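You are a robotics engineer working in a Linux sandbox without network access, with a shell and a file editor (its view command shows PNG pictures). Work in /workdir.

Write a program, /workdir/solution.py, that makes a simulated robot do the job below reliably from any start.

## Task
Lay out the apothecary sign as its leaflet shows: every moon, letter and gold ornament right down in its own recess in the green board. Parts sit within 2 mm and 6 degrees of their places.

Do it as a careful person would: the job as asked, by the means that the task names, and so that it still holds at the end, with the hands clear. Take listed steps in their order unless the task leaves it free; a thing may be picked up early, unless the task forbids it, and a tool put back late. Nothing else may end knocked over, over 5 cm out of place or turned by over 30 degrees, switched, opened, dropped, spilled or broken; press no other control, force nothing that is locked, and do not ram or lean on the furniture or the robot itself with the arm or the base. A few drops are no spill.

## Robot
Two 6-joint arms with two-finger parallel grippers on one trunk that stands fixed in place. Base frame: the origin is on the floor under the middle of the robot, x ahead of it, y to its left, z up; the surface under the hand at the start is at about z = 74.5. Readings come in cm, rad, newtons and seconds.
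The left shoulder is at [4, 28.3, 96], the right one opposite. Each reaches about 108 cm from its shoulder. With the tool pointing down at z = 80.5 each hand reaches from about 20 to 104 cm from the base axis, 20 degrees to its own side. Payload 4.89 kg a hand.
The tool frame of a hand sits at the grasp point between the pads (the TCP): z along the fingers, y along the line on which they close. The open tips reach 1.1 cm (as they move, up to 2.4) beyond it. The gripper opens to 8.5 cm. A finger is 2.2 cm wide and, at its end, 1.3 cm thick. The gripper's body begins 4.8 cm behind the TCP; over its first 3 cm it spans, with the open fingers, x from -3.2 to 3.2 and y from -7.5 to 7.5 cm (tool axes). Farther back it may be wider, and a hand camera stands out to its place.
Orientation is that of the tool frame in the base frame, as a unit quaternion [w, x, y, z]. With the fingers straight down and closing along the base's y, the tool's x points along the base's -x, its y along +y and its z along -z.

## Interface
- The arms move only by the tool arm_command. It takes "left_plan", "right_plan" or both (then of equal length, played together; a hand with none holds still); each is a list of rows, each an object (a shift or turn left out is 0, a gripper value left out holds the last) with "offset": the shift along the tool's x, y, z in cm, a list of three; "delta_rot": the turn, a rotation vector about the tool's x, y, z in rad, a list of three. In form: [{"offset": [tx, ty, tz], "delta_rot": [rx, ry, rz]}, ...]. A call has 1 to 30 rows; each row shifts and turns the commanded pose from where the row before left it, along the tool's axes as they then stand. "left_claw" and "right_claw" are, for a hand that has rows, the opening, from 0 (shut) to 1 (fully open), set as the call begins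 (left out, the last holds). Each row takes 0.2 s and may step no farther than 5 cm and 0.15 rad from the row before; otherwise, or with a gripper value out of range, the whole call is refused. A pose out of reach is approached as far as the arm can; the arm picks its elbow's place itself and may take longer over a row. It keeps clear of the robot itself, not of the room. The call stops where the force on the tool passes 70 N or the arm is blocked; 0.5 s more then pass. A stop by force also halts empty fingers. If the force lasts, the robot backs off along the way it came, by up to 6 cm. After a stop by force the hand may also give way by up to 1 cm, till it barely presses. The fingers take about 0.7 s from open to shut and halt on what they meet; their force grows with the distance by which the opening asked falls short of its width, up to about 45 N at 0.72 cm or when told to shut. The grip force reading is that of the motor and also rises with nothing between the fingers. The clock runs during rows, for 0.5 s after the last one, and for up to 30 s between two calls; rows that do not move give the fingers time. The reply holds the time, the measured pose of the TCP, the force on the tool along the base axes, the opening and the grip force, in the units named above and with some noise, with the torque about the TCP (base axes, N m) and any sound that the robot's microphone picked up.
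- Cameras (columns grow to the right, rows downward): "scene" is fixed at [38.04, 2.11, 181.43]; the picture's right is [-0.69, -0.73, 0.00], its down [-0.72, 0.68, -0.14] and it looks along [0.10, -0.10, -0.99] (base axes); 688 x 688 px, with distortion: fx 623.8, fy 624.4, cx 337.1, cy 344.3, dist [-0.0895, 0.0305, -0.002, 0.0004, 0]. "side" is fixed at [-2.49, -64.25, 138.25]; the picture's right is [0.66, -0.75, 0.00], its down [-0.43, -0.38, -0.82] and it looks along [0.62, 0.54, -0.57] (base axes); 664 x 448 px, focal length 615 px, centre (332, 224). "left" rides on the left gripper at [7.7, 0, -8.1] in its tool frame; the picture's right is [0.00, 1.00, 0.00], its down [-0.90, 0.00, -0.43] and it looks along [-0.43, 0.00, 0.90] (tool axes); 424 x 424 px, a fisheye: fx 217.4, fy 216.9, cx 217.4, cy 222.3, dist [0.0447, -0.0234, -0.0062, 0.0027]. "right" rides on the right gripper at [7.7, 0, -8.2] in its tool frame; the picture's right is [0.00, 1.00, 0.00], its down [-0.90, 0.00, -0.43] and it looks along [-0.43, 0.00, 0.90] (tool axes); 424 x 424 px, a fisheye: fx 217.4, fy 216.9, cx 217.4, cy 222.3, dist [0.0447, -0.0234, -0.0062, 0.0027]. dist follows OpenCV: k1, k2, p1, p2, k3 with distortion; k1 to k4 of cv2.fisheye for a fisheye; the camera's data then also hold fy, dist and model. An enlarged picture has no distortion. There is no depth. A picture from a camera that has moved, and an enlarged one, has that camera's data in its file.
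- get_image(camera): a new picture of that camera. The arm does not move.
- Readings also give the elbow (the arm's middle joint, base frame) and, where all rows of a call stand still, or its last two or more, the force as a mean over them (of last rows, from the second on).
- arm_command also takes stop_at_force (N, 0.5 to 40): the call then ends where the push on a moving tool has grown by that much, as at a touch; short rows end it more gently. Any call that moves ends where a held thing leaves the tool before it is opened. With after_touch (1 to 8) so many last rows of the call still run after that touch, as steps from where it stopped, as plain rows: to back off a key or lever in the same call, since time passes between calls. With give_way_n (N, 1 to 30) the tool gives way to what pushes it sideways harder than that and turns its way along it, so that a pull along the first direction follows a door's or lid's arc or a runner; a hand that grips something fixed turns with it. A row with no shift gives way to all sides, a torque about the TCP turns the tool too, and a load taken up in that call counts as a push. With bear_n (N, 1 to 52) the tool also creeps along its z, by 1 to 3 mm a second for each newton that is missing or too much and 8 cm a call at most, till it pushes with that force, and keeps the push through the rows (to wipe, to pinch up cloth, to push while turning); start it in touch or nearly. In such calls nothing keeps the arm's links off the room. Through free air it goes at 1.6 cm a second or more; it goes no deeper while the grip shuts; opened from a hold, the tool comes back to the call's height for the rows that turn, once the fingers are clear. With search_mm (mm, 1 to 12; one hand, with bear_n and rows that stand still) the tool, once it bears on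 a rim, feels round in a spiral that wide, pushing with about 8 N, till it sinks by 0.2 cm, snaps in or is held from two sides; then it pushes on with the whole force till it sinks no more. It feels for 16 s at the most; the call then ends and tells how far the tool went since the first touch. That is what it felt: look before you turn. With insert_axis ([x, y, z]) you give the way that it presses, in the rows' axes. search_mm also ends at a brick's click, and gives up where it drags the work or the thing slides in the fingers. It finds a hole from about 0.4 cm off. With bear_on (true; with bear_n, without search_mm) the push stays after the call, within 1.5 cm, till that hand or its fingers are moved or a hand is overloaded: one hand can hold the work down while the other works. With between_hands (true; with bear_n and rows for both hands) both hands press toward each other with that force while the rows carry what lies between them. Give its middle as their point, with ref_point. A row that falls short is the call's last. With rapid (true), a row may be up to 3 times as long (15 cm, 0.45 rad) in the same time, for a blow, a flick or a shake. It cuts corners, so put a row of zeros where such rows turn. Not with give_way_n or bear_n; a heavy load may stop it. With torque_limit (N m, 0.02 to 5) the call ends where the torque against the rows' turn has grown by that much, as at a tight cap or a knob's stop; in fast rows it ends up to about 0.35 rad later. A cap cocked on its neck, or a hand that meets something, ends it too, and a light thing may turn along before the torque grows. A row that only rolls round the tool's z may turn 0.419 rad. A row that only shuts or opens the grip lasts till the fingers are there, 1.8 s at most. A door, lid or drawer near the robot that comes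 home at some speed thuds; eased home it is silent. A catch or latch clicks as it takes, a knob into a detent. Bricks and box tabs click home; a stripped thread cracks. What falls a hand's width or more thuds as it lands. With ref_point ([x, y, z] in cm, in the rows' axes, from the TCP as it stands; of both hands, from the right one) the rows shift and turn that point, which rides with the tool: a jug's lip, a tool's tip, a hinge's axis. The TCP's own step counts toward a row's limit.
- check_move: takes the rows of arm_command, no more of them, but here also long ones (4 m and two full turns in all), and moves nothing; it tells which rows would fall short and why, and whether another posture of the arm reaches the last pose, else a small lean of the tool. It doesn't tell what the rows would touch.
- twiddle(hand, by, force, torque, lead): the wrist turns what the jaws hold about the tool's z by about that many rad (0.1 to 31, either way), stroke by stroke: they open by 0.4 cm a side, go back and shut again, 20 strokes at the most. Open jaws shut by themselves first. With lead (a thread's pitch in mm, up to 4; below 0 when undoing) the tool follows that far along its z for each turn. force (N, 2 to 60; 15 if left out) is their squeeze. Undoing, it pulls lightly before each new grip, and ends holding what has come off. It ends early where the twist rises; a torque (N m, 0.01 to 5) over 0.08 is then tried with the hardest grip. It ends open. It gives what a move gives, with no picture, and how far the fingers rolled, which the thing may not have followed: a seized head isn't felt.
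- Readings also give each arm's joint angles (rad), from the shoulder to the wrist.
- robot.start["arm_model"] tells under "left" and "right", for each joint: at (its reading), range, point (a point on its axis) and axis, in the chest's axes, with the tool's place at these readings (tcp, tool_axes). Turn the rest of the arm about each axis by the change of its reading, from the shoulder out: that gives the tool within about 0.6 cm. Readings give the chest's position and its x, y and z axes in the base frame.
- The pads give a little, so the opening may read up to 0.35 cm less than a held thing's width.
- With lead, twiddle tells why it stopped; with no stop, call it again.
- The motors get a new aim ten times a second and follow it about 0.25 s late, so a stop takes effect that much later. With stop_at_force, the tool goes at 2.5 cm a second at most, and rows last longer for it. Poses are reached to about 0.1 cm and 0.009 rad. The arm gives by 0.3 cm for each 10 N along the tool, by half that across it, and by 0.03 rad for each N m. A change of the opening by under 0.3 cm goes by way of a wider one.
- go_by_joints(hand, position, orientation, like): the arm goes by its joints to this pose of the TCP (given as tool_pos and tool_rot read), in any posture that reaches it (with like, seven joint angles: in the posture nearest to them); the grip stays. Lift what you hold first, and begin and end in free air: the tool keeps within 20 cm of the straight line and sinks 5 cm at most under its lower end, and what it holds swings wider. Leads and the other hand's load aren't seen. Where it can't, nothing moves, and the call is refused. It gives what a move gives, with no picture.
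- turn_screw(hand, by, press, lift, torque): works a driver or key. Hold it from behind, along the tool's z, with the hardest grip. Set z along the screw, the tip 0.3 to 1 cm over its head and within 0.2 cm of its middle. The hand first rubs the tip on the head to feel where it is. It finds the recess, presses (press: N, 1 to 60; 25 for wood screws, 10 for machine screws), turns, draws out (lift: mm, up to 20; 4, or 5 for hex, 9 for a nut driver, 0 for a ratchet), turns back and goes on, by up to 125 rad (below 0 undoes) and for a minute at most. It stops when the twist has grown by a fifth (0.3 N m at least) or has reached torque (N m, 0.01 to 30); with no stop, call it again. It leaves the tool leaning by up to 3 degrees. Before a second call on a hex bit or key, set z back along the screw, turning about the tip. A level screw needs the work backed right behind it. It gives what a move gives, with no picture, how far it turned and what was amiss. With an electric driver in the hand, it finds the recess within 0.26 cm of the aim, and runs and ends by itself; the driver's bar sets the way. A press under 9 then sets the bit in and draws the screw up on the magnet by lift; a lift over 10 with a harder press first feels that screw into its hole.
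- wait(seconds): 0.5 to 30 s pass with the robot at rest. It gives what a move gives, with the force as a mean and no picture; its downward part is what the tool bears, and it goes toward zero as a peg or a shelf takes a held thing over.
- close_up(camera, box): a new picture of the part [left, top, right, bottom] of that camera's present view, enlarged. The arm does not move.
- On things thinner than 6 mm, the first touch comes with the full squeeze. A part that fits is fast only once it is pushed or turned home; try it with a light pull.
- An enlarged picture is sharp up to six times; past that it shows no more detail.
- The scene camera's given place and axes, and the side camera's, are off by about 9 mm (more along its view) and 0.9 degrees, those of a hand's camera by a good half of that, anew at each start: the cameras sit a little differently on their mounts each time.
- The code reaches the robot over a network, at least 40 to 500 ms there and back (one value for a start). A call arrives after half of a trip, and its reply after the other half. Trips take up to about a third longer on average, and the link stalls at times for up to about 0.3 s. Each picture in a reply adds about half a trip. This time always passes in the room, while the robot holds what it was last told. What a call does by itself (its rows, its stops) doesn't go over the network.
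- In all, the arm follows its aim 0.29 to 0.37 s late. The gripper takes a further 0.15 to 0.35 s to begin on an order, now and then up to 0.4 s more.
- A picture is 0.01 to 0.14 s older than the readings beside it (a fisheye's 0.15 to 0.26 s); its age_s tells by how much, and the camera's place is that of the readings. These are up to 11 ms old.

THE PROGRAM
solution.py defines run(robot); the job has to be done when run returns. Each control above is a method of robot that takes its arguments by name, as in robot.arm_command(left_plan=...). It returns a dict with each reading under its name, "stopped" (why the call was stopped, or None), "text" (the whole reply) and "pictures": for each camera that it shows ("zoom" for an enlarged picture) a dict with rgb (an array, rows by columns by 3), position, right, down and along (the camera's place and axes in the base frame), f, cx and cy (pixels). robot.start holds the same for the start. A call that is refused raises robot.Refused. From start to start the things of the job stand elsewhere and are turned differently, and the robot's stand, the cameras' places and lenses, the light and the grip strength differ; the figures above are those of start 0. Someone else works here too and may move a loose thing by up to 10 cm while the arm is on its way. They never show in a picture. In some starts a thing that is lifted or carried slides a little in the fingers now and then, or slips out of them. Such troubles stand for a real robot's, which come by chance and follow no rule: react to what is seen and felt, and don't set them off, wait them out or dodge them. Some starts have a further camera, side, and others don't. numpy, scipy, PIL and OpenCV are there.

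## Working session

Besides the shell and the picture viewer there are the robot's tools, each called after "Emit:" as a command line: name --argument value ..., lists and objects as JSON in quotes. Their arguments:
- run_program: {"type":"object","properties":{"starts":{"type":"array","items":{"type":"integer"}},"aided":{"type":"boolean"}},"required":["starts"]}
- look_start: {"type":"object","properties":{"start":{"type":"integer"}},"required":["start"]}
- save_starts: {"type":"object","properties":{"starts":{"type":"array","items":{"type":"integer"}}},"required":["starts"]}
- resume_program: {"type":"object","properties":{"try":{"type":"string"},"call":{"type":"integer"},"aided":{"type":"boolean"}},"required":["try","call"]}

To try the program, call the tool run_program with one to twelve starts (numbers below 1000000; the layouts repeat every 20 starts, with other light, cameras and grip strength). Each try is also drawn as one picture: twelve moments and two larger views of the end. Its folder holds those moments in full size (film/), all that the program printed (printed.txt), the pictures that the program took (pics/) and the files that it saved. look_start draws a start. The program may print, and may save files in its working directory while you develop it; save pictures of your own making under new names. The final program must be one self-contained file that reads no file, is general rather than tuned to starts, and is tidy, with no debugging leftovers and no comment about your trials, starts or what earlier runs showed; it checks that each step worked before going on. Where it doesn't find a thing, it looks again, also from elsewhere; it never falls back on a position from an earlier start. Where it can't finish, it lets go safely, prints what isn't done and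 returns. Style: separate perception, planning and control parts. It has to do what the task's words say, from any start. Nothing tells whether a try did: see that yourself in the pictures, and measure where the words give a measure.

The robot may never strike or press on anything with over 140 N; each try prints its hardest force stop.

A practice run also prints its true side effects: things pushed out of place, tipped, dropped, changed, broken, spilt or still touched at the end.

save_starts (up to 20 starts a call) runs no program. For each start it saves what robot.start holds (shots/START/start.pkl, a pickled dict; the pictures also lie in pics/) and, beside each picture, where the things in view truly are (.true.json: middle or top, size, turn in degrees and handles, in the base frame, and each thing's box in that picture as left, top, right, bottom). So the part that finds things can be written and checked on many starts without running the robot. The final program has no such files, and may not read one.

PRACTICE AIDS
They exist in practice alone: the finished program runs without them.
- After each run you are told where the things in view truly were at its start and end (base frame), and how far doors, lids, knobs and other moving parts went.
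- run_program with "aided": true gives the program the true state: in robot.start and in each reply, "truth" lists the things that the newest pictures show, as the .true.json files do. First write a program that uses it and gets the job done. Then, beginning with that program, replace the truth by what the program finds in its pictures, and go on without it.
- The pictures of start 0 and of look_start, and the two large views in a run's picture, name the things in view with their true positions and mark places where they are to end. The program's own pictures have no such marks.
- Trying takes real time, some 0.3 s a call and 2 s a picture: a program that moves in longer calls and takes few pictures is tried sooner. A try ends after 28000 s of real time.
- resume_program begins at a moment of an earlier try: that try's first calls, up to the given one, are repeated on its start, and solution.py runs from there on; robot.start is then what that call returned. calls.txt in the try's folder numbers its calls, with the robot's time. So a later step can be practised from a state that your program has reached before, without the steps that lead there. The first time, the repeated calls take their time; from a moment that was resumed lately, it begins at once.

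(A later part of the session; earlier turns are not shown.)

```bash
cd /workdir && cat src/40_plan.py
```

```text
# ======================================================================================
# Planning. A hand's frame is at its grasp point, with z up the fingers, y along the line
# on which they close, and the camera on the side of -x.
# ======================================================================================

SHOULDERS = {"left": np.array([4, 28.3]), "right": np.array([4, -28.3])}
LEAST_REACH, REACH = 35, 92  # of a wrist, from the middle of its range
RANGE_MIDDLES = {"left": np.array([4, 42, 94]), "right": np.array([4, -42, 94])}
WRIST, WRIST_OFFSET = np.array([0, 0, 24]), 10  # its place, and its distance from the joint before
TWIST_LIMIT = 2.8  # of a hand's yaw from the direction of its arm
LEAN_LIMIT = 1.23
FULL_OPENING = 8.5
PAD_WIDTH, FINGER_THICKNESS = 2.2, 1.3
TIP_ROUNDING = 0.3  # the end of a pad, which holds nothing
APPROACH_GAP = 0.4  # the least by which the fingers open wider than a part to take it
RELEASE_GAP = 0.32  # and by how much to leave it in its recess
SET_DOWN_GAP = 0.8  # or on the table
LOOK_HEIGHT = 10.0  # of the grasp point over the table, to look and to travel empty
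SEARCH_HEIGHT = 24.0  # to look widely
CARRY_HEIGHT = 2.9  # of a carried part's underside over the table
SET_ASIDE_COST = 4.0
SLIGHT_TILT = 0.17  # up to which a part is handled as a level one
# Height of the fingertips over a part's underside, how deep they take it into its recess,
# the hand's lean and the cost. Held high, it lets the fingertips' taper pass a close
# neighbour; a leaning hand gets it away from the leaflet, but only to set it aside.
LEVEL_STYLES = ((0.55, 0.38, 0, 0), (0.78, 0.25, 0, 1), (0.6, 0, 0.3, 0.5), (0.6, 0, -0.3, 0.5))
HOLLOW, FACE = 0, 2  # the axes of a part out of a crescent's hollow, and out of the top face
ROLL_OVER = 1.9  # a crescent rolls onto its back if its hollow is this near to pointing up
# Heights of the fingertips over the table at which to take a tumbled part.
TIP_HEIGHTS = (0.12, 0.3, 0.55, 0.85, 1.22, 1.4, 1.65, 1.95, 2.25, 2.6, 3.0, 3.5, 4.1)


@dataclass
class Table:
    """What is known of the things on the table."""
    board: np.ndarray
    leaflet: np.ndarray = None
    loose: list = field(default_factory=list)
    filled: list = field(default_factory=list)
    brushed: set = field(default_factory=set)
    extent: np.ndarray = None  # a polygon that is surely on the table

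    @property
    def height(self):
        return self.board[2, 3] - BOARD_THICKNESS

    @property
    def empty(self):
        return [seat for seat in SEATS if seat not in self.filled]

    @property
    def parts(self):
        return self.loose + [Part(seat.shape, self.board @ seat.pose) for seat in self.filled]

    def over_board(self, points, by=0):
        """Which of these points lie over the board, this far inside its outline."""
        return distance_to(BOARD_OUTLINE, carry(inverse(self.board), points)[:, :2]) < -by

    def on_board(self, part):
        return self.over_board(part.outline(), 0.2).any()

    def support(self, part):
        """The height of the table or of the board's top if a part lies level on it, else None."""
        z = self.board[2, 3] if self.on_board(part) else self.height
        leans = tilt_of(part.pose) > 0.07 or any(
            other.shape is not part.shape and part.overlaps(other) for other in self.loose)
        return z if abs(part.pose[2, 3] - z) < 0.17 and not leans else None

    def lies_flat(self, part):
        """Whether a part rests on the table itself."""
        return self.support(part) == self.height

    def stance(self, part):
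        """The pose by which to take a part, without a tilt too slight to be sure of."""
        if tilt_of(part.pose) > SLIGHT_TILT:
            return part.pose
        return levelled(part.pose, self.support(part))

    def protrusion(self, seat, part):
        """By how much a part, as seen, stands too high in this seat; endless if not in it."""
        miss = inverse(self.board @ seat.pose) @ part.pose
        laps = 2 * np.pi / part.shape.period if part.shape.period else 0
        if (part.shape is not seat.shape or apart(miss, np.eye(4)) > 0.4 or abs(miss[2, 3]) > 0.5
                or abs(wrap(laps * yaw_of(miss))) > 0.15 * laps or tilt_of(miss) > 0.4):
            return np.inf
        return carry(miss, part.shape.outline)[:, 2].max()

    def unexplained(self, readings, part):
        """Those readings of a part that cannot be of another known one, nor in the ground."""
        def above_ground(points):
            floor = self.height + (BOARD_THICKNESS - RECESS_DEPTH) * self.over_board(points, 0.3)
            return (points[:, 2] > floor - 0.35).all()

        return [seen for seen in readings if above_ground(carry(seen.pose, skin(seen.shape)[0]))
                and not any(other.holds(carry(seen.pose, seen.shape.centre))
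                            for other in self.parts if other is not part)]

    def recognise(self, part, views, spot):
        """The best reading, if any, of a part in any posture near a spot."""
        shape = part.shape
        readings = self.unexplained(find_tumbled(views, shape, spot), part)
        if not shape.gold and not sort_out(readings, [shape], 0.7):
            others = [other for other in self.parts if other is not part]
            readings += self.unexplained(find_pale(views, shape, spot, others, readings), part)
        return sort_out(readings, [shape], 0.35 if shape.gold else 0.58)

    def note_fingers(self, pose, opening):
        """Keep in mind the seated parts that fingers at this pose may have brushed."""
        self.brushed.update(seat for seat in self.filled if clearance(
            pose, opening, Part(seat.shape, self.board @ seat.pose).brim()) < 0.2)

    def note(self, sightings):
        """Take sightings of parts on the table into what is known; gives the known parts."""
        wanted, noted = [seat.shape for seat in self.empty], []
        for seen in sort_out([part for part in sightings if self.lies_flat(part)], wanted, 0.72):
            twins = [part for part in self.loose if part.shape is seen.shape]
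            known = min((part for part in twins if part not in noted), default=None,
                        key=lambda part: apart(part.pose, seen.pose))
            if known is None or (apart(known.pose, seen.pose) > 12
                                 and len(twins) < wanted.count(seen.shape)):
                self.loose.append(known := seen)
            known.adopt(seen)
            noted.append(known)
        return noted

    def leaflet_points(self):
        if self.leaflet is None:
            return np.zeros((0, 3))
        face = np.meshgrid(np.linspace(-0.5, 0.5, 43) * LEAFLET_WIDTH,
                           np.linspace(0, LEAFLET_HEIGHT, 30))
        return carry(self.leaflet @ LEAFLET_FACE, np.stack(face, -1).reshape(-1, 2))

    def low_points(self, without):
        """Points on the top edges of the board and of all parts but one."""
        points = [part.brim() for part in self.parts if part is not without]
        points.append(carry(self.board, trace_loops([BOARD_OUTLINE], 0.25)[0]))
        points.append(carry(self.board, at_height(trace_loops(BEADING, 0.25)[0], BEADING_HEIGHT)))
        return np.concatenate(points)

    def ground_points(self, spot, half):
        """Points on the table and on the board's top, in a square about a pose."""
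        marks = np.arange(-half, half, 0.5)
        grid = np.stack(np.meshgrid(marks, marks), -1).reshape(-1, 2) + spot[:2, 3]
        return np.c_[grid, self.height + BOARD_THICKNESS * self.over_board(grid)]


def tip_depth(opening):
    """How far the fingertips reach past the grasp point; they swing on a linkage."""
    return np.sqrt(5.715 ** 2 - (opening / 2 - 0.49) ** 2) - 3.27


def hand_blocks(opening, load):
    """The hand as blocks that rise without end: x from, x to, |y| from, |y| to, lowest z."""
    pad, half, tip = PAD_WIDTH / 2, opening / 2, -tip_depth(opening)
    blocks = [[-pad, pad, half, half + 1.1, tip],  # fingertips
              [-pad, pad, half, half + FINGER_THICKNESS, tip + 0.3],  # fingers
              [-1.9, 1.9, half, half + 4, tip + 3],  # linkage
              [-3.2, 3.2, 0, min(half + 5, 7.5), 4.8],  # body
              [-10.5, 0, 0, 3, 6],  # camera
              [-6, 6, 0, 6, 12]]  # wrist
    return np.array(blocks + [[-load, load, 0, load, tip - 1]] * (load > 0))


def hand_corners(opening):
    blocks = [*hand_blocks(opening, 0), [-11.5, 11.5, 0, 11.5, WRIST[2]]]  # with the arm's end
    return np.array([(x, side * y, z) for x0, x1, _, y, z in blocks
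                     for x in (x0, x1) for side in (1, -1)])


def clearance(pose, opening, points, load=0):
    """The least level gap between these points and the hand, as it comes down to this pose
    with a load of this radius."""
    x, y, z = carry(inverse(pose), points).T[:, :, None]
    x0, x1, y0, y1, lowest = hand_blocks(opening, load).T
    dx, dy = np.maximum(x0 - x, x - x1), np.maximum(y0 - abs(y), abs(y) - y1)
    gaps = np.hypot(np.maximum(dx, 0), np.maximum(dy, 0)) + np.minimum(np.maximum(dx, dy), 0)
    return float(gaps[z > lowest - 0.08].min(initial=10))


def bearing(side, pose):
    x, y = pose[:2, 3] - SHOULDERS[side]
    return np.arctan2(y, x)


def twist(side, pose):
    return wrap(yaw_of(pose) - bearing(side, pose))


def stretch(side, pose):
    return float(np.linalg.norm(carry(pose, WRIST) - RANGE_MIDDLES[side]))


def nearer_side(pose):
    return "left" if pose[1, 3] > 0 else "right"


def reaches(side, pose):
    """Whether a hand can take this pose, clear of both arms. As it leans outward, the joint
    before its wrist sinks."""
    inward, _, up = (level(0, 0, 0, -bearing(side, pose @ rigid(WRIST))) @ pose)[:3, 2]
    joint_height = WRIST[2] * up + WRIST_OFFSET * min(inward, 0) / np.hypot(inward, up)
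    return (stretch(side, pose) < REACH and abs(twist(side, pose)) < TWIST_LIMIT
            and joint_height > 7.5 and all(stretch(arm, pose) > LEAST_REACH for arm in SHOULDERS))


def eased(side, pose, z):
    """A pose nearby that is easier for the arm: upright, and nearer the middle of its range."""
    pose = levelled(pose, z)
    outward = np.clip((LEAST_REACH + REACH) / 2 - stretch(side, pose), -3, 3)
    return rigid(carry(level(0, 0, 0, bearing(side, pose)), [outward, 0])) @ pose


@dataclass(eq=False)
class Grasp:
    pose: np.ndarray  # the hand in the part's frame
    width: float
    depth: float  # to which the part can be taken into its recess; 0 if not at all
    merit: float
    up: int = FACE  # the part's axis to turn up in setting it down


def pad_contact(x, y, middle, half):
    """Where two pads of this half width touch an outline: the lower and upper y, the lever
    with which they resist a turn of the part, and the x at which they bear."""
    between = abs(x - middle) < half
    x, y = x[between], y[between]
    lower, upper = x[y < y.min() + 0.025], x[y > y.max() - 0.025]
    lever = min(lower.max() - upper.min(), upper.max() - lower.min())
    bearing_at = (max(lower.min(), upper.min()) + min(lower.max(), upper.max())) / 2
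    return y.min(), y.max(), lever, bearing_at


@lru_cache(None)
def grasps_of(shape):
    """The grasps by a part's edges in which it stays as it lay, also if the aim is a little off."""
    points = trace_loops([shape.outline], 0.02)[0]
    grasps = []
    for yaw in np.radians(np.arange(0, 180, 2 if shape.period else 10)):
        back = level(0, 0, 0, -yaw)
        x, y, _ = carry(back, points).T
        balance = carry(back, shape.centre)[0]
        for middle in 0.15 * (np.round(balance / 0.15) + np.arange(-8, 9)):
            narrow, true, wide = (pad_contact(x, y, middle, PAD_WIDTH / 2 + error)
                                  for error in (-0.2, 0, 0.2))
            low, high, _, bearing_at = true
            slope = (wide[1] - wide[0] - narrow[1] + narrow[0]) / 0.4
            merit = (min(narrow[2], wide[2], 0.9) - 0.5 * slope
                     - 0.25 * abs(bearing_at - balance) - 0.15 * abs(middle - bearing_at))
            if merit < -0.15 or high - low > 7:
                continue
            for (tips, depth, lean, cost), flip in product(LEVEL_STYLES, (0, np.pi)):
                pose = (inverse(back) @ level(middle, (low + high) / 2, tips, flip)
                        @ rigid((-0.7 * lean * abs(lean), 0, 0), (0, lean, 0))
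                        @ rigid((0, 0, tip_depth(high - low))))
                grasps.append(Grasp(pose, high - low, depth if merit > 0.15 else 0, merit - cost))
    return sorted(grasps, key=lambda grasp: -grasp.merit)


def closing_lines(shape):
    """On which lines to close on a part: across its faces, or as when it lies level."""
    lines = [np.array([0, 0, 1])]
    for grasp in grasps_of(shape):
        if np.abs(np.array(lines) @ grasp.pose[:3, 1]).max() < np.cos(0.15):
            lines.append(grasp.pose[:3, 1])
    return lines


def purchase(points):
    """How two pads bear on a part's surface, given in the frame of the fingertips: the lower and
    upper y, and how firmly they hold it also if the aim is a little off. None if they do not."""
    x, y, z = points.T
    narrow = (abs(x) < PAD_WIDTH / 2 - 0.12) & (z > TIP_ROUNDING + 0.04)
    wide = (abs(x) < PAD_WIDTH / 2 + 0.2) & (z > 0)
    if narrow.sum() < 10:
        return None
    low, high = y[narrow].min(), y[narrow].max()
    lower, upper = (points[narrow & touching][:, ::2] @ circle(1, 8).T
                    for touching in (y < low + 0.03, y > high - 0.03))
    levers = (upper.max(0) - lower.min(0)).reshape(2, -1).min(0)
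    merit = (min(levers.min(), 0.2) + min(levers.max(), 1.0) - 0.5
             - 3 * (np.ptp(y[wide]) - (high - low)))
    return (low, high, merit) if merit > -0.15 and high - low < 7 else None


def grasps_from_above(part, table_height):
    """The grasps of a part in any posture by a hand that is about upright."""
    points, up = skin(part.shape, 0.1)[0], part.pose[2, :3]
    lines = [line for line in closing_lines(part.shape) if abs(line @ up) < 0.65]
    for line, pitch in product(lines, (0, 0.35, -0.35, 0.7, -0.7)):
        across = np.cross(line, up) / np.sqrt(1 - (line @ up) ** 2)
        frame = rigid(part.shape.centre)
        frame[:3, :3] = np.c_[across, line, np.cross(across, line)]
        frame = frame @ rigid(turn=(0, pitch, 0))
        local, (x_up, _, z_up, z) = carry(inverse(frame), points), (part.pose @ frame)[2]
        floor = table_height - z + abs(x_up) * PAD_WIDTH / 2
        for aside, height in product(np.linspace(-1.6, 1.6, 9), TIP_HEIGHTS):
            tips = np.array([aside, 0, (floor + height - x_up * aside) / z_up])
            if local[:, 2].max() - tips[2] < 3 and (contact := purchase(local - tips)):
                low, high, merit = contact
                pose = frame @ rigid(tips + [0, (low + high) / 2, tip_depth(high - low)])
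                for flip in (0, np.pi):
                    yield Grasp(pose @ level(0, 0, 0, flip), high - low, 0, merit - abs(aside) / 10)


def laying(shape, held, opening, up):
    """The pose in which to set a held part on the plane z = 0: with this axis as far up as the
    hand can lean without touching much before the part, and a little deeper than that can go. A
    part that is held by its faces has to stand when it is let go, as it lies on a finger."""
    toward = level(0, 0, 0, np.arctan2(held[1, up], held[0, up]))
    leans = np.linspace(0, min(tilt_of(held, up), LEAN_LIMIT), 23)
    ups = carry(toward, np.c_[np.sin(leans), 0 * leans, np.cos(leans)])
    part_low = (carry(held, shape.body) @ ups.T).min(0)
    hand_low = (hand_corners(opening + SET_DOWN_GAP) @ ups.T).min(0) - 0.12
    best = np.argmax(leans - (1 + 5 * abs(held[1, 2])) * np.maximum(part_low - hand_low - 0.1, 0))
    pose = rigid(turn=-leans[best] * toward[:3, 1]) @ held
    pose[:3, 3] = 0, 0, pose[2, 3] - min(part_low[best] + 0.3, hand_low[best])
    return level(0, 0, 0, -yaw_of(pose)) @ pose


def drawn_out(pose):
    """A leaning hand's pose, drawn level out from under what it has set down: a finger that
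    went up along its length would stand that up again."""
    return rigid(3 * pose[:3, 2] * [1, 1, 0.05]) @ pose


def righting_grasps(table, part):
    """The grasps of a part that lies aslant, on its side or face down, rated also by how far
    toward face up they let it be set down. From face down that takes two goes, and so it may for
    a crescent that stands on its horns: rolled onto its back, it offers those to the fingers."""
    shape, grasps = part.shape, []
    for grasp in grasps_from_above(part, table.height):
        lean, held = tilt_of(part.pose @ grasp.pose), shape.face_up(inverse(grasp.pose))
        by_faces = abs(held[1, FACE]) > 0.9
        ways = [(FACE, shape.tipping, lean * by_faces)]  # set on a corner, it would roll
        ways += [(HOLLOW, ROLL_OVER, 0.3)] * bool(by_faces and held[2, HOLLOW] < -0.3)
        for up, tipping, cost in ways:
            laid = laying(shape, held, grasp.width, up)
            margin = tipping - tilt_of(laid, up) - max(carry(laid, shape.body)[:, 2].min(), 0) / 2
            if lean < 0.75 and margin > -0.75:
                merit = grasp.merit - cost - lean ** 2 + 3 * min(margin - 0.4, 0)
                grasps.append(replace(grasp, merit=merit, up=up))
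    return sorted(grasps, key=lambda grasp: -grasp.merit)


class Room:
    """Rates poses of a hand near one spot by the room that is left around it. A leaning hand
    sweeps wider than an upright one; what is not over the floor is left out."""

    def __init__(self, table, spot, without, leaning=False, floor=0):
        def within(points, radius):
            return points[np.linalg.norm(points[:, :2] - spot[:2, 3], axis=1) < radius]

        reach = 14 if leaning else 8
        low = np.concatenate([table.low_points(without), table.ground_points(spot, reach - 2)])
        self.low = within(low[low[:, 2] > floor], reach)
        self.leaflet = within(table.leaflet_points(), 2 * reach)

    def gap(self, pose, opening):
        return min(clearance(pose, opening, self.low), clearance(pose, opening, self.leaflet) - 0.7)

    def cost(self, side, pose, opening):
        gap = self.gap(pose, opening) if reaches(side, pose) else 0
        if gap < 0.03:
            return np.inf
        return (2 * max(0.6 - gap, 0) + 0.1 * max(1.5 - gap, 0) + 0.02 * twist(side, pose) ** 2
                + 0.01 * stretch(side, pose))


@dataclass
class Plan:
    side: str
    grasp: Grasp
    opening: float  # with which to come down on the part
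    place: np.ndarray  # the part's pose in the board's frame; None if it has to be set aside
    score: float


def plan_transfer(table, part, seat, tried):
    """The best way to take a part up and, in the same grasp if there is one, to its seat.
    Grasps like those that have been tried in vain count for less."""
    tumbled = tilt_of(part.pose) > SLIGHT_TILT
    grasps = righting_grasps(table, part) if tumbled else grasps_of(part.shape)
    at_part = Room(table, part.pose, part, leaning=tumbled)
    at_seat = Room(table, table.board @ seat.pose, part)
    turns = np.arange(0, 2 * np.pi - 0.01, part.shape.period or np.pi / 6)
    places = [seat.pose @ level(0, 0, 0, turn) for turn in turns]
    best = None
    for grasp, side in product(grasps, SHOULDERS):
        if best and grasp.merit - (0 if grasp.depth else SET_ASIDE_COST) < best.score:
            continue
        pose, opening = part.pose @ grasp.pose, grasp.width + APPROACH_GAP
        alike = np.cos([yaw_of(grasp.pose) - yaw_of(other.pose) for other in tried])
        score = grasp.merit - np.sum(0.3 * alike ** 20 + 0.1 * (alike + 1))
        score -= at_part.cost(side, pose, opening)
        if score <= (best.score if best else -np.inf):
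            continue
        released = raised(table.board, RECESS_DEPTH - grasp.depth)
        costs = [at_seat.cost(side, released @ place @ grasp.pose, grasp.width + RELEASE_GAP)
                 if grasp.depth else np.inf for place in places]
        score -= min(*costs, SET_ASIDE_COST)
        if best is None or score > best.score:
            opening += np.clip(at_part.gap(pose, opening) - 0.2, 0, 1.2 if tumbled else 0.6)
            place = places[np.argmin(costs)] if min(costs) < SET_ASIDE_COST else None
            best = Plan(side, grasp, opening, place, score)
    return best


def free_spot(table, part, seat, side, held, grasp):
    """A hand's pose in which to set a held part on the open table: if it comes to lie level,
    in reach of the hand nearer to its seat, and turned as far toward that as this hand allows."""
    taken = np.concatenate([table.low_points(part), table.leaflet_points() - [7, 0, 0]])
    (x0, y0), (x1, y1) = table.extent.min(0), table.extent.max(0)
    spots = np.stack(np.meshgrid(np.arange(x0, x1), np.arange(y0, y1)), -1).reshape(-1, 2)
    spots = spots[~table.over_board(spots)]
    laid = laying(part.shape, held, grasp.width, grasp.up)
    hand = laid @ inverse(held)
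    roll = 3 * tilt_of(laid)  # how far it may go as it falls flat
    room = np.minimum(cKDTree(taken[:, :2]).query(spots)[0] - part.shape.radius,
                      -distance_to(table.extent, spots) - 1 - roll).clip(max=2.5 + roll)
    middle = RANGE_MIDDLES[side if roll > 0.3 else nearer_side(table.board @ seat.pose)]
    beyond = np.linalg.norm(spots - middle[:2], axis=1) > REACH - 4
    order = np.argsort(0.04 * np.linalg.norm(spots - part.pose[:2, 3], axis=1) - room + 5 * beyond)
    turns = np.arange(-6, 6) * np.pi / 6
    for spot in spots[order[room[order] > 0.3]]:
        there = Room(table, level(*spot, 0, 0), part, leaning=True, floor=table.height)
        poses = [level(*spot, table.height, yaw_of(table.board) + turn) @ hand for turn in turns]
        costs = np.array([max(there.cost(side, stop, grasp.width + SET_DOWN_GAP)
                              for stop in (pose, drawn_out(pose))) for pose in poses])
        if costs.min() < 1.2:
            return poses[np.argmin(costs + 0.2 * abs(turns) * (tilt_of(laid) < 0.1))]
    return None


def plan_drag(table, part):
    """A short level shift that takes a part away from what hems it in."""
    body = part.body()
    footprint = hull_of(body[:, :2])
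    points = np.concatenate([table.low_points(part), table.leaflet_points() - [3, 0, 0]])
    points = points[(points[:, 2] > body[:, 2].min() + 0.3)
                    & (np.linalg.norm(points - part.pose[:3, 3], axis=1) < 12), :2]

    def room(shift):
        beyond = max(distance_to(table.extent, part.pose[:2, 3] + shift), 0)
        return distance_to(footprint + shift, points).min(initial=2.5) - beyond

    shift = max(circle(2.5), key=lambda shift: sum(room(shift * step / 4) for step in range(1, 5)))
    return at_height(shift, 0)


def between(side, start, goal, pace):
    """Poses in even steps to the goal, turning the way that keeps the twist within limits."""
    shift = goal[:3, 3] - start[:3, 3]
    turn = twist(side, goal) - twist(side, start) + wrap(bearing(side, goal) - bearing(side, start))
    tilt0, tilt1 = (turn_of(inverse(levelled(pose)) @ pose) for pose in (start, goal))
    angle = abs(turn) + np.linalg.norm(tilt1 - tilt0)
    count = int(np.ceil(max(np.linalg.norm(shift) / pace, angle / 0.14, 1)))
    return [level(*(start[:3, 3] + share * shift), yaw_of(start) + share * turn)
            @ rigid(turn=tilt0 + share * (tilt1 - tilt0))
            for share in np.arange(1, count + 1) / count]


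def route(table, side, start, goal, opening, load):
    """Stops on the way to a goal: straight there, or by a detour in front of the leaflet."""
    points, ways = table.leaflet_points(), []
    for back in (0, 4, 8, 14, 22):
        shift = rigid((-back, 0, 0))
        stops = [shift @ start, shift @ goal, goal] if back else [goal]
        poses = [pose for a, b in zip([start] + stops, stops) for pose in between(side, a, b, 2)]
        gaps = np.array([clearance(pose, opening, points, load) for pose in poses])
        ways.append((np.sum(np.maximum(2.5 - gaps, 0) ** 3) + 0.2 * back, stops))
        if gaps.min() > 2.5:
            break
    return min(ways, key=lambda way: way[0])[1]


def first_clear(table, side, poses, opening, load=0):
    """The first of these poses that is in reach and well clear of the leaflet, else the best."""
    points = table.leaflet_points()
    return max(poses, key=lambda pose: (reaches(side, pose),
                                        min(clearance(pose, opening, points, load), 2)))


def ring_about(table, side, spot):
    """The poses that are free from which to see a spot from above and from several sides."""
    points = table.leaflet_points()
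    poses = [level(*spot[:2, 3], table.height + LOOK_HEIGHT, bearing(side, spot) + turn)
             @ rigid((ahead, 0, 0))
             for turn, ahead in ((-1.6, -9), (-0.8, -9), (0, -9), (0, 5), (0.8, -9), (1.6, -9))]
    return [pose for pose in poses
            if reaches(side, pose) and clearance(pose, FULL_OPENING, points) > 2]


def vantage(table, side, spot, height):
    """A pose from which to look down on a spot, drawn back as far as need be."""
    pose = level(*spot[:2, 3], table.height + height, bearing(side, spot))
    return first_clear(table, side, [pose @ rigid((-back, 0, 0)) for back in range(0, 30, 2)],
                       FULL_OPENING)
```

```bash
cd /workdir && cat src/60_job.py
```

```text
# ======================================================================================
# The job
# ======================================================================================

TABLE_GUESS = 74.5
PARKING = {"left": level(28, 55, 100, 0), "right": level(28, -55, 100, 0)}
SQUEEZE = 0.85  # by which the opening asked falls short of a part's width
ATTEMPTS = 10  # at one seat in one round
# Turn, pitch, roll and height of the hand for the views that calibrate its camera.
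CALIBRATION_VIEWS = [(0, 0, 0, 15), (1.9, 0, 0, 8), (0.7, 0.35, 0, 10), (0, -0.4, 0, 12),
                     (-0.7, 0, 0.3, 11), (-1.9, 0, 0, 8)]
# Where a hand that carries a part may stand to see its recess, from where it is over that.
RECESS_VIEWS = [(5.5, 0, 0), (4.5, 0, 1), (3.5, 0, 2), (2, 0, 3), (0, 0, 4)]
# Where, in the hand's frame, to feel for a recess when the rim gives no hint.
PROBES = 0.09 * np.array([(1, 0, 0), (-1, 0, 0), (0, 1, 0), (0, -1, 0), (0, 0, 0)])


class Stuck(Exception):
    """The job cannot go on."""


@dataclass
class Hold:
    """A part between the fingers."""
    hand: Hand
    part: Part
    seat: Seat
    grasp: Grasp
    pose: np.ndarray  # of the part in the hand's frame

    @property
    def kept(self):
        return self.hand.opening > self.grasp.width - 0.5

    def body(self):
        """Points that span the part, in the hand's frame."""
        return carry(self.pose, 1.1 * self.part.shape.body)

    def hand_for(self, pose, z):
        """The hand's pose that puts the part over this pose with its underside at this height."""
        return levelled(pose, z) @ inverse(self.pose)


class Job:
    def __init__(self, robot):
        self.scene = Camera(robot, "scene")
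        self.hands = {side: Hand(robot, side) for side in PARKING}
        self.table = Table(level(62, 0, TABLE_GUESS + BOARD_THICKNESS, -np.pi / 2))
        self.first_view = None  # of the scene, before anything was touched
        self.hold = None

    # ---- Getting about -----------------------------------------------------------------

    def go(self, hand, goal, opening=None):
        """Go to a pose round the leaflet, rising before anything else. If the arm falls short
        with nothing in its way, it tries once more from an easier pose."""
        load = self.hold.part.shape.radius if self.hold and self.hold.hand is hand else 0
        z, width = min(goal[2, 3], self.table.height + LOOK_HEIGHT), max(hand.opening, opening or 0)

        def arrives():
            if not hand.rise(z):
                return False
            stops = route(self.table, hand.side, hand.aim, goal, width, load)
            return hand.move(*stops, pace=2.5 if load else 4.0, opening=opening)

        if arrives():
            return True
        if hand.stopped:
            return False
        hand.move(eased(hand.side, hand.aim, max(z, hand.aim[2, 3])), pace=1.5)
        return arrives()

    def park(self, but=None):
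        for hand in self.hands.values():
            if hand is not but and apart(hand.aim, PARKING[hand.side]) > 2:
                self.go(hand, PARKING[hand.side])

    def travel(self, hand, goal, opening=FULL_OPENING):
        """Take an empty hand to a pose, with the other one out of the way."""
        self.park(but=hand)
        return self.go(hand, goal, opening)

    def nearer_hand(self, pose):
        return self.hands[nearer_side(pose)]

    # ---- Finding the board and the leaflet, and calibrating the cameras ------------------

    def sight_board(self):
        """Find the board roughly, with the scene camera or else with a hand's."""
        table = self.table
        self.park()
        middle = level(60, 0, table.board[2, 3], 0)
        whole = self.scene.whole()
        self.first_view = self.first_view or whole
        board = find_board(whole, middle, 45, table.empty)
        leaflet = find_leaflet(whole, table.height)
        table.leaflet = table.leaflet if leaflet is None else leaflet
        for hand in self.hands.values():
            if board is None:
                self.travel(hand, level(52, 0, 108, 0), opening=1)
                board = find_board(hand.look_past(middle[:3, 3], 35), middle, 45, table.empty)
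        if board is None:
            raise Stuck("the board is not to be seen")
        table.board = levelled(board, middle[2, 3])

    def calibrate_hand(self, hand):
        """Find how a hand's camera sits; gives the board's pose as that camera sees it."""
        for _ in range(3):
            board, views, poses = self.table.board, [], []
            for turn, pitch, roll, height in CALIBRATION_VIEWS:
                pose = level(*board[:2, 3], board[2, 3] + height, bearing(hand.side, board) + turn)
                self.travel(hand, pose @ rigid(turn=(roll, pitch, 0)), opening=1)
                views.append(hand.look_past(board[:3, 3], height / 2 + 9))
                poses.append(hand.pose)
            hand.learn_mount(poses, views)
            seen = find_board(views[0], board, 28, self.table.empty)
            if seen is not None:
                error, board, worst = calibrate(views, seen, self.table.empty)
                if worst < 0.06:
                    hand.camera.error = error
                    return board
            self.sight_board()
        raise Stuck(f"the {hand.side} hand's camera cannot be calibrated")

    def calibrate_cameras(self):
        table = self.table
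        boards = [self.calibrate_hand(hand) for hand in self.hands.values()]
        table.board = levelled(boards[-1], np.mean([board[2, 3] for board in boards]))
        for hand, board in zip(self.hands.values(), boards):  # make both agree on its height
            camera = raised(hand.mount @ hand.camera.error, table.board[2, 3] - board[2, 3])
            hand.camera.error = inverse(hand.mount) @ camera
        self.park()
        view = self.scene.close_up(table.board[:3, 3], 22)
        seen = find_board(view, table.board, 24, table.empty)
        if seen is not None and apart(seen, table.board) < 4:
            seen = align([view], seen, BoardEdges(table.empty), FREE, 0.4).pose
            self.scene.error = inverse(view.reported) @ table.board @ inverse(seen) @ view.pose

    # ---- Finding the parts -------------------------------------------------------------

    def survey(self):
        """Find the board, the leaflet and the parts on the table with the scene camera."""
        table, found = self.table, []
        self.sight_board()
        for x, y in product((45, 79), (-45, -15, 15, 45)):
            view = self.scene.close_up(np.array([x, y, table.height + 1]), 26)
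            found += find_parts(view, level(x, y, table.height, 0), 17)
        table.loose = [part for part in table.loose if not table.lies_flat(part)]
        table.loose = sort_out([*table.loose, *filter(table.lies_flat, found)],
                               [seat.shape for seat in table.empty])
        known = [part.outline() for part in table.loose] + [carry(table.board, BOARD_OUTLINE)]
        known += [] if table.extent is None else [at_height(table.extent, 0)]
        table.extent = hull_of(np.concatenate(known)[:, :2])

    def measure(self, hand, part):
        """Update the height and tilt of a part that is about where it is thought to be, by close
        views from where the hand is and from a step aside. True if it is there."""
        table, spot, radius = self.table, part.pose[:3, 3] + [0, 0, 1], part.shape.radius + 2
        first = hand.look(spot, radius)
        steps = [(8, 0, 0), (3, 8, 0), (3, -8, 0), (-3, 8, 0), (-7, 0, 0)]
        poses = [hand.aim @ rigid(step) for step in steps]
        self.travel(hand, first_clear(table, hand.side, poses, FULL_OPENING))
        sunk = table.on_board(part) and part.pose[2, 3] < table.board[2, 3] - RECESS_DEPTH / 2
        seen = triangulate([first, hand.look(spot, radius)],
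                           part.shape.sunk if sunk else part.shape, part.pose, 0.5)
        if seen.likeness > 0.62:
            part.adopt(seen)
        return seen.likeness > 0.62

    def examine(self, part, spot):
        """Look from all round for a part in any posture at a spot. True if it is there."""
        table, views = self.table, []
        spot = level(*spot[:2], table.height + 1.3 + table.over_board(spot[None])[0], 0)
        hand = self.nearer_hand(spot)
        for pose in ring_about(table, hand.side, spot):
            if self.travel(hand, pose):
                views.append(hand.look(spot[:3, 3], part.shape.radius + 4))
        seen = table.recognise(part, views, spot[:3, 3]) if len(views) > 1 else []
        if seen:
            part.adopt(seen[0])
        return bool(seen)

    def search(self, part):
        """Look for a part that has come to lie on other things or has tumbled over, at the
        spots that the scene camera suggests. True if it is found; its pose is then new."""
        table = self.table
        self.park()
        around = level(*part.pose[:2, 3], table.board[2, 3] + 0.3, 0)
        found = find_parts(self.scene.close_up(around[:3, 3], 22), around, 14, [part.shape])
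        twins = [other for other in table.parts if other.shape is part.shape and other is not part]
        found = [seen for seen in found if all(apart(seen.pose, twin.pose) > 1 for twin in twins)]
        spots = [seen.pose[:3, 3] for seen in sort_out(found, [part.shape])]
        whole = self.scene.whole()
        for other in table.parts:
            if other is not part:
                whole.ignore(carry(other.pose, other.shape.body * [1.1, 1.1, 1]))
        changes = find_changes(whole, self.first_view, around, part.shape.gold)
        changes = [spot for spot in changes if distance_to(table.extent, spot[:2]) < 15]
        spots += sorted(changes, key=lambda spot: np.linalg.norm(spot - around[:3, 3]))[:4]
        return any(self.examine(part, spot) for spot in spots)

    def scan(self, hand, pose, around, half):
        """Look from a pose at a square of the table; gives the parts that lie flat there."""
        table = self.table
        self.travel(hand, pose)
        view = hand.look(np.r_[around[:2, 3], table.height + 1], half + 3)
        return table.note(find_parts(view, level(*around[:2, 3], table.height, 0), half))

    def locate(self, hand, part, near_view):
        """Look for a part where it should be, then ever more widely; forget it if it is gone."""
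        table = self.table
        if table.lies_flat(part):
            found = part in self.scan(hand, near_view, part.pose, 5)
        else:
            self.travel(hand, near_view)
            found = self.measure(hand, part) or self.examine(part, part.pose[:3, 3])
        if not found:
            far_view = vantage(table, hand.side, part.pose, SEARCH_HEIGHT)
            found = part in self.scan(hand, far_view, part.pose, 14) or self.search(part)
        if not found:
            table.loose.remove(part)
        return found

    def sweep_table(self, shape):
        """Search the whole table with the hand cameras till a part of this shape is known."""
        table = self.table
        for y, x in product((0, 24, 48, -24, -48), (52, 74)):
            around = level(x, y, table.height, 0)
            hand = self.nearer_hand(around)
            seen = self.scan(hand, vantage(table, hand.side, around, SEARCH_HEIGHT), around, 14)
            if any(part.shape is shape for part in seen):
                return
        if self.search(part := Part(shape, table.board)):
            table.loose.append(part)

    def part_for(self, seat):
        """A loose part for this seat: one that lies on the board, else the nearest."""
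        table = self.table
        for search in (lambda: None, self.survey, lambda: self.sweep_table(seat.shape)):
            search()
            parts = [part for part in table.loose if part.shape is seat.shape]
            if parts:
                return min(parts, key=lambda part: (not table.on_board(part),
                                                    apart(part.pose, table.board @ seat.pose)))
        return None

    # ---- Handling a part ---------------------------------------------------------------

    def touch(self, hand, part):
        """Set the shut fingertips lightly on a part; gives how much higher it is than thought."""
        table = self.table
        top = part.body()[:, 2].max() + tip_depth(0)
        middle = carry(part.pose, [0, 0, part.shape.height / 2])
        poses = [level(*middle[:2], top, yaw_of(hand.aim) + turn) for turn in (0, 1.6, -1.6, 3.1)]
        pose = first_clear(table, hand.side, poses, 0)
        if not (self.travel(hand, lifted_to(pose, max(table.height + LOOK_HEIGHT, top + 3)), 0)
                and hand.move(raised(pose, 0.8), pace=2)):
            return np.inf
        hand.lower(top - 0.15 - 0.7 * part.shape.radius * np.sin(tilt_of(part.pose)), 6, pace=0.12)
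        return hand.pose[2, 3] - top

    def drag(self, hand, part):
        """Slide a part that cannot be grasped into more room, under the fingertips."""
        if self.touch(hand, part) < 1:
            shift = plan_drag(self.table, part)
            hand.wipe(shift, 4)
            part.pose = rigid(shift) @ part.pose
        hand.rise(self.table.height + LOOK_HEIGHT)

    def pick(self, part, seat, plan):
        """Close the fingers on a part. True if they hold it."""
        hand, grasp = self.hands[plan.side], plan.grasp
        pose = part.pose @ grasp.pose
        above = pose @ rigid((0, 0, 1.5 + 2 * tilt_of(pose)))
        self.table.note_fingers(pose, plan.opening)
        if (self.travel(hand, lifted_to(above, self.table.height + LOOK_HEIGHT), plan.opening)
                and hand.move(above, pace=2) and hand.advance(pose, 4, pace=0.25)):
            hand.grip(grasp.width - SQUEEZE)
            held = inverse(hand.pose) @ part.pose
            held = rigid((0, -(held @ grasp.pose)[1, 3], 0)) @ held  # the pads centre it
            if abs(hand.opening - grasp.width) < 0.45:
                self.hold = Hold(hand, part, seat, grasp, part.shape.face_up(held))
                return True
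            hand.grip(max(plan.opening, hand.opening + RELEASE_GAP))
        hand.retreat(hand.aim @ rigid((0, 0, 2.5)), self.table.height + LOOK_HEIGHT)
        return False

    def let_go(self, gap):
        """Open and rise, leaving the part where the hand was."""
        hold, self.hold = self.hold, None
        hand = hold.hand
        hand.grip(max(hand.opening, hold.grasp.width) + gap)
        hold.part.pose = levelled(hand.pose @ hold.pose, self.table.height)
        self.table.note_fingers(hand.pose, hand.opening)
        hand.retreat(drawn_out(hand.aim), self.table.height + LOOK_HEIGHT)

    def convey(self, goal):
        """Lift the held part and take the hand to a pose. False if the part is lost."""
        hold = self.hold
        hand, start = hold.hand, hold.hand.pose
        for _ in range(2):
            if hold.kept and not self.go(hand, goal):
                hand.grip(hold.grasp.width - SQUEEZE)
            else:
                break
        if hold.kept:
            return True
        self.let_go(RELEASE_GAP)
        back = (start - hand.pose)[:3, 3] * [1, 1, 0]  # a loss is noticed some way further on
        hold.part.pose = rigid(back * 8 / max(np.linalg.norm(back), 8)) @ hold.part.pose
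        return False

    def put_down(self, goal=None):
        """Set the held part on the open table, by this pose of the hand or where there is room."""
        table, hold = self.table, self.hold
        hand = hold.hand
        if goal is None:
            goal = free_spot(table, hold.part, hold.seat, hand.side, hold.pose, hold.grasp)
        if goal is None:
            goal = raised(hold.part.pose @ inverse(hold.pose), -0.3)
        hanging = hand.pose[2, 3] - carry(hand.pose, hold.body())[:, 2].min()
        z = max(goal[2, 3], table.height + hanging) + CARRY_HEIGHT + 1.5 * tilt_of(goal)
        if self.convey(lifted_to(goal, z)):
            hand.lower(goal[2, 3], 3, pace=0.2)
            self.let_go(SET_DOWN_GAP)

    def sight_recess(self, seat):
        """Measure the board afresh, close by this seat. False if it is no longer there."""
        table, hold = self.table, self.hold
        view = hold.hand.look_past((table.board @ seat.pose)[:3, 3], 6, hold.body())
        fit = align([view], table.board, BoardEdges(table.empty), LEVEL, 0.6)
        if fit.quality > 0.55:
            table.board = fit.pose
        return fit.quality > 0.55

    def check_hold(self):
        """Measure how the part lies in the hand. False if it has slid too far to trust that."""
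        hold = self.hold
        hand, shape = hold.hand, hold.part.shape
        view = hand.look((hand.pose @ hold.pose)[:3, 3] + [0, 0, 0.8], shape.radius + 1)
        expected = hand.pose_in(view) @ hold.pose
        seen = track(hold.part, view, expected)
        if seen is None:
            return False
        slide = inverse(expected) @ seen
        slide = slide if shape.period else rigid(slide[:3, 3])
        hold.pose = hold.pose @ slide
        return apart(slide, np.eye(4)) < 0.2 and abs(yaw_of(slide)) < 0.1

    def insert(self, place):
        """From over its recess, feel the held part into it. True if it went in."""
        table, hold = self.table, self.hold
        hand, nudge = hold.hand, np.zeros(3)

        def sinks(rim, depth):
            free = hand.lower(rim - depth, 12, pace=0.08) and hand.force[2] < 2
            return hand.pose[2, 3] < rim - (0.05 if free else 0.3)

        for probe in PROBES:
            if not (self.check_hold() and hold.kept):
                break
            entry = rigid(nudge) @ hold.hand_for(table.board @ place, table.board[2, 3])
            if not hand.move(lifted_to(entry, hand.aim[2, 3]), raised(entry, 0.25), pace=0.5,
                             stop_at_force=6):
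                break
            if sinks(entry[2, 3], 0.2) and sinks(entry[2, 3], hold.grasp.depth):
                return hold.kept
            push = hand.force * [1, 1, 0]
            strength = np.linalg.norm(push)
            nudge = nudge + 0.06 * push / strength if strength > 0.7 else entry[:3, :3] @ probe
            hand.rise(entry[2, 3] + 0.5)
        return False

    def deliver(self, place):
        """Take the held part to its seat. True if it was let go in the recess."""
        table, hold = self.table, self.hold
        seat = hold.seat
        source = raised(hold.hand.pose, -0.3) if table.lies_flat(hold.part) else None
        hover = hold.hand_for(table.board @ place, table.height + CARRY_HEIGHT)
        sights = [hover @ rigid(offset) for offset in RECESS_VIEWS]
        if not self.convey(first_clear(table, hold.hand.side, sights, hold.grasp.width,
                                       seat.shape.radius)):
            return False
        if not self.sight_recess(seat):
            self.put_down(source)
            self.survey()
            return False
        if not self.convey(hold.hand_for(table.board @ place, table.height + CARRY_HEIGHT)):
            return False
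        if not self.insert(place):
            self.put_down()
            return False
        self.let_go(RELEASE_GAP)
        hold.part.pose = table.board @ place
        return True

    # ---- The whole ---------------------------------------------------------------------

    def accept(self, hand, seat, part):
        """Count the seat as filled if this part, as just measured, is down in it. Where the
        pictures leave a doubt, as they do with gold, the fingers feel how high it stands."""
        table = self.table
        protrusion = table.protrusion(seat, part)
        down = protrusion < 0.22 and not part.shape.gold
        if not down and protrusion < np.inf:
            down = self.touch(hand, Part(seat.shape, table.board @ seat.pose)) < 0.11
            hand.rise(table.height + LOOK_HEIGHT)
        if down:
            table.loose.remove(part)
            table.filled.append(seat)
        return down

    def attempt(self, seat, part, tried):
        """One go at getting a part into its seat, or else to where it is easier to take."""
        table = self.table
        plan = plan_transfer(table, part, seat, tried) if table.lies_flat(part) else None
        hand = self.hands[plan.side] if plan else self.nearer_hand(part.pose)
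        views = [vantage(table, hand.side, part.pose, LOOK_HEIGHT)]
        if plan:
            views.insert(0, levelled(part.pose @ plan.grasp.pose, table.height + LOOK_HEIGHT))
        found = self.locate(hand, part, first_clear(table, hand.side, views, FULL_OPENING))
        if not found or self.accept(hand, seat, part):
            return
        lies_level = table.support(part) is not None
        part.pose = table.stance(part)
        plan = plan_transfer(table, part, seat, tried)
        if plan is None:
            return self.drag(hand, part)
        hand = self.hands[plan.side]
        if not self.pick(part, seat, plan):
            tried.append(plan.grasp)
            if len(tried) % 2 == 0:
                self.drag(hand, part)
        elif plan.place is None or not lies_level:
            self.put_down()
            tried += [plan.grasp] * (not lies_level)
        elif not (self.deliver(plan.place) and self.measure(hand, part)
                  and self.accept(hand, seat, part)):
            tried.append(plan.grasp)

    def fill(self, seat):
        """Get a part into this seat, trying afresh after each mishap."""
        tried = []
        for _ in range(ATTEMPTS):
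            part = None if seat in self.table.filled else self.part_for(seat)
            if part is None:
                return
            self.attempt(seat, part, tried)

    def review(self):
        """Look over the sign with the hands away; a seat in doubt counts as empty again."""
        table = self.table
        self.sight_board()
        view = self.scene.close_up(table.board[:3, 3], 19)
        table.board = align([view], table.board, BoardEdges(table.empty, True), LEVEL, 0.6).pose
        for seat in list(table.filled):
            pose = table.board @ seat.pose
            seen = inspect(view, seat.shape.sunk, pose, 0.3)
            if seat in table.brushed or seen.likeness < 0.45 or apart(seen.pose, pose) > 0.3:
                table.filled.remove(seat)
                table.loose.append(Part(seat.shape, pose))
        table.brushed.clear()

    def do(self):
        self.sight_board()
        self.calibrate_cameras()
        self.survey()
        for rounds_left in (2, 1, 0):
            for seat in self.table.empty:
                self.fill(seat)
            if rounds_left:
                self.review()
            if not self.table.empty:
                return

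    def withdraw(self):
        """Set down anything that is still held, and take the hands away."""
        if self.hold:
            self.put_down()
        self.park()


def run(robot):
    job = Job(robot)
    for stage in (job.do, job.withdraw):
        try:
            stage()
        except Exception as trouble:  # whatever it is, the hands still have to come away
            print(f"Stopped: {trouble!r}")
    for seat in job.table.empty:
        print(f"Not done: the {seat.shape.name} is not in its recess.")
    if not job.table.empty:
        print("The sign is laid out.")
```

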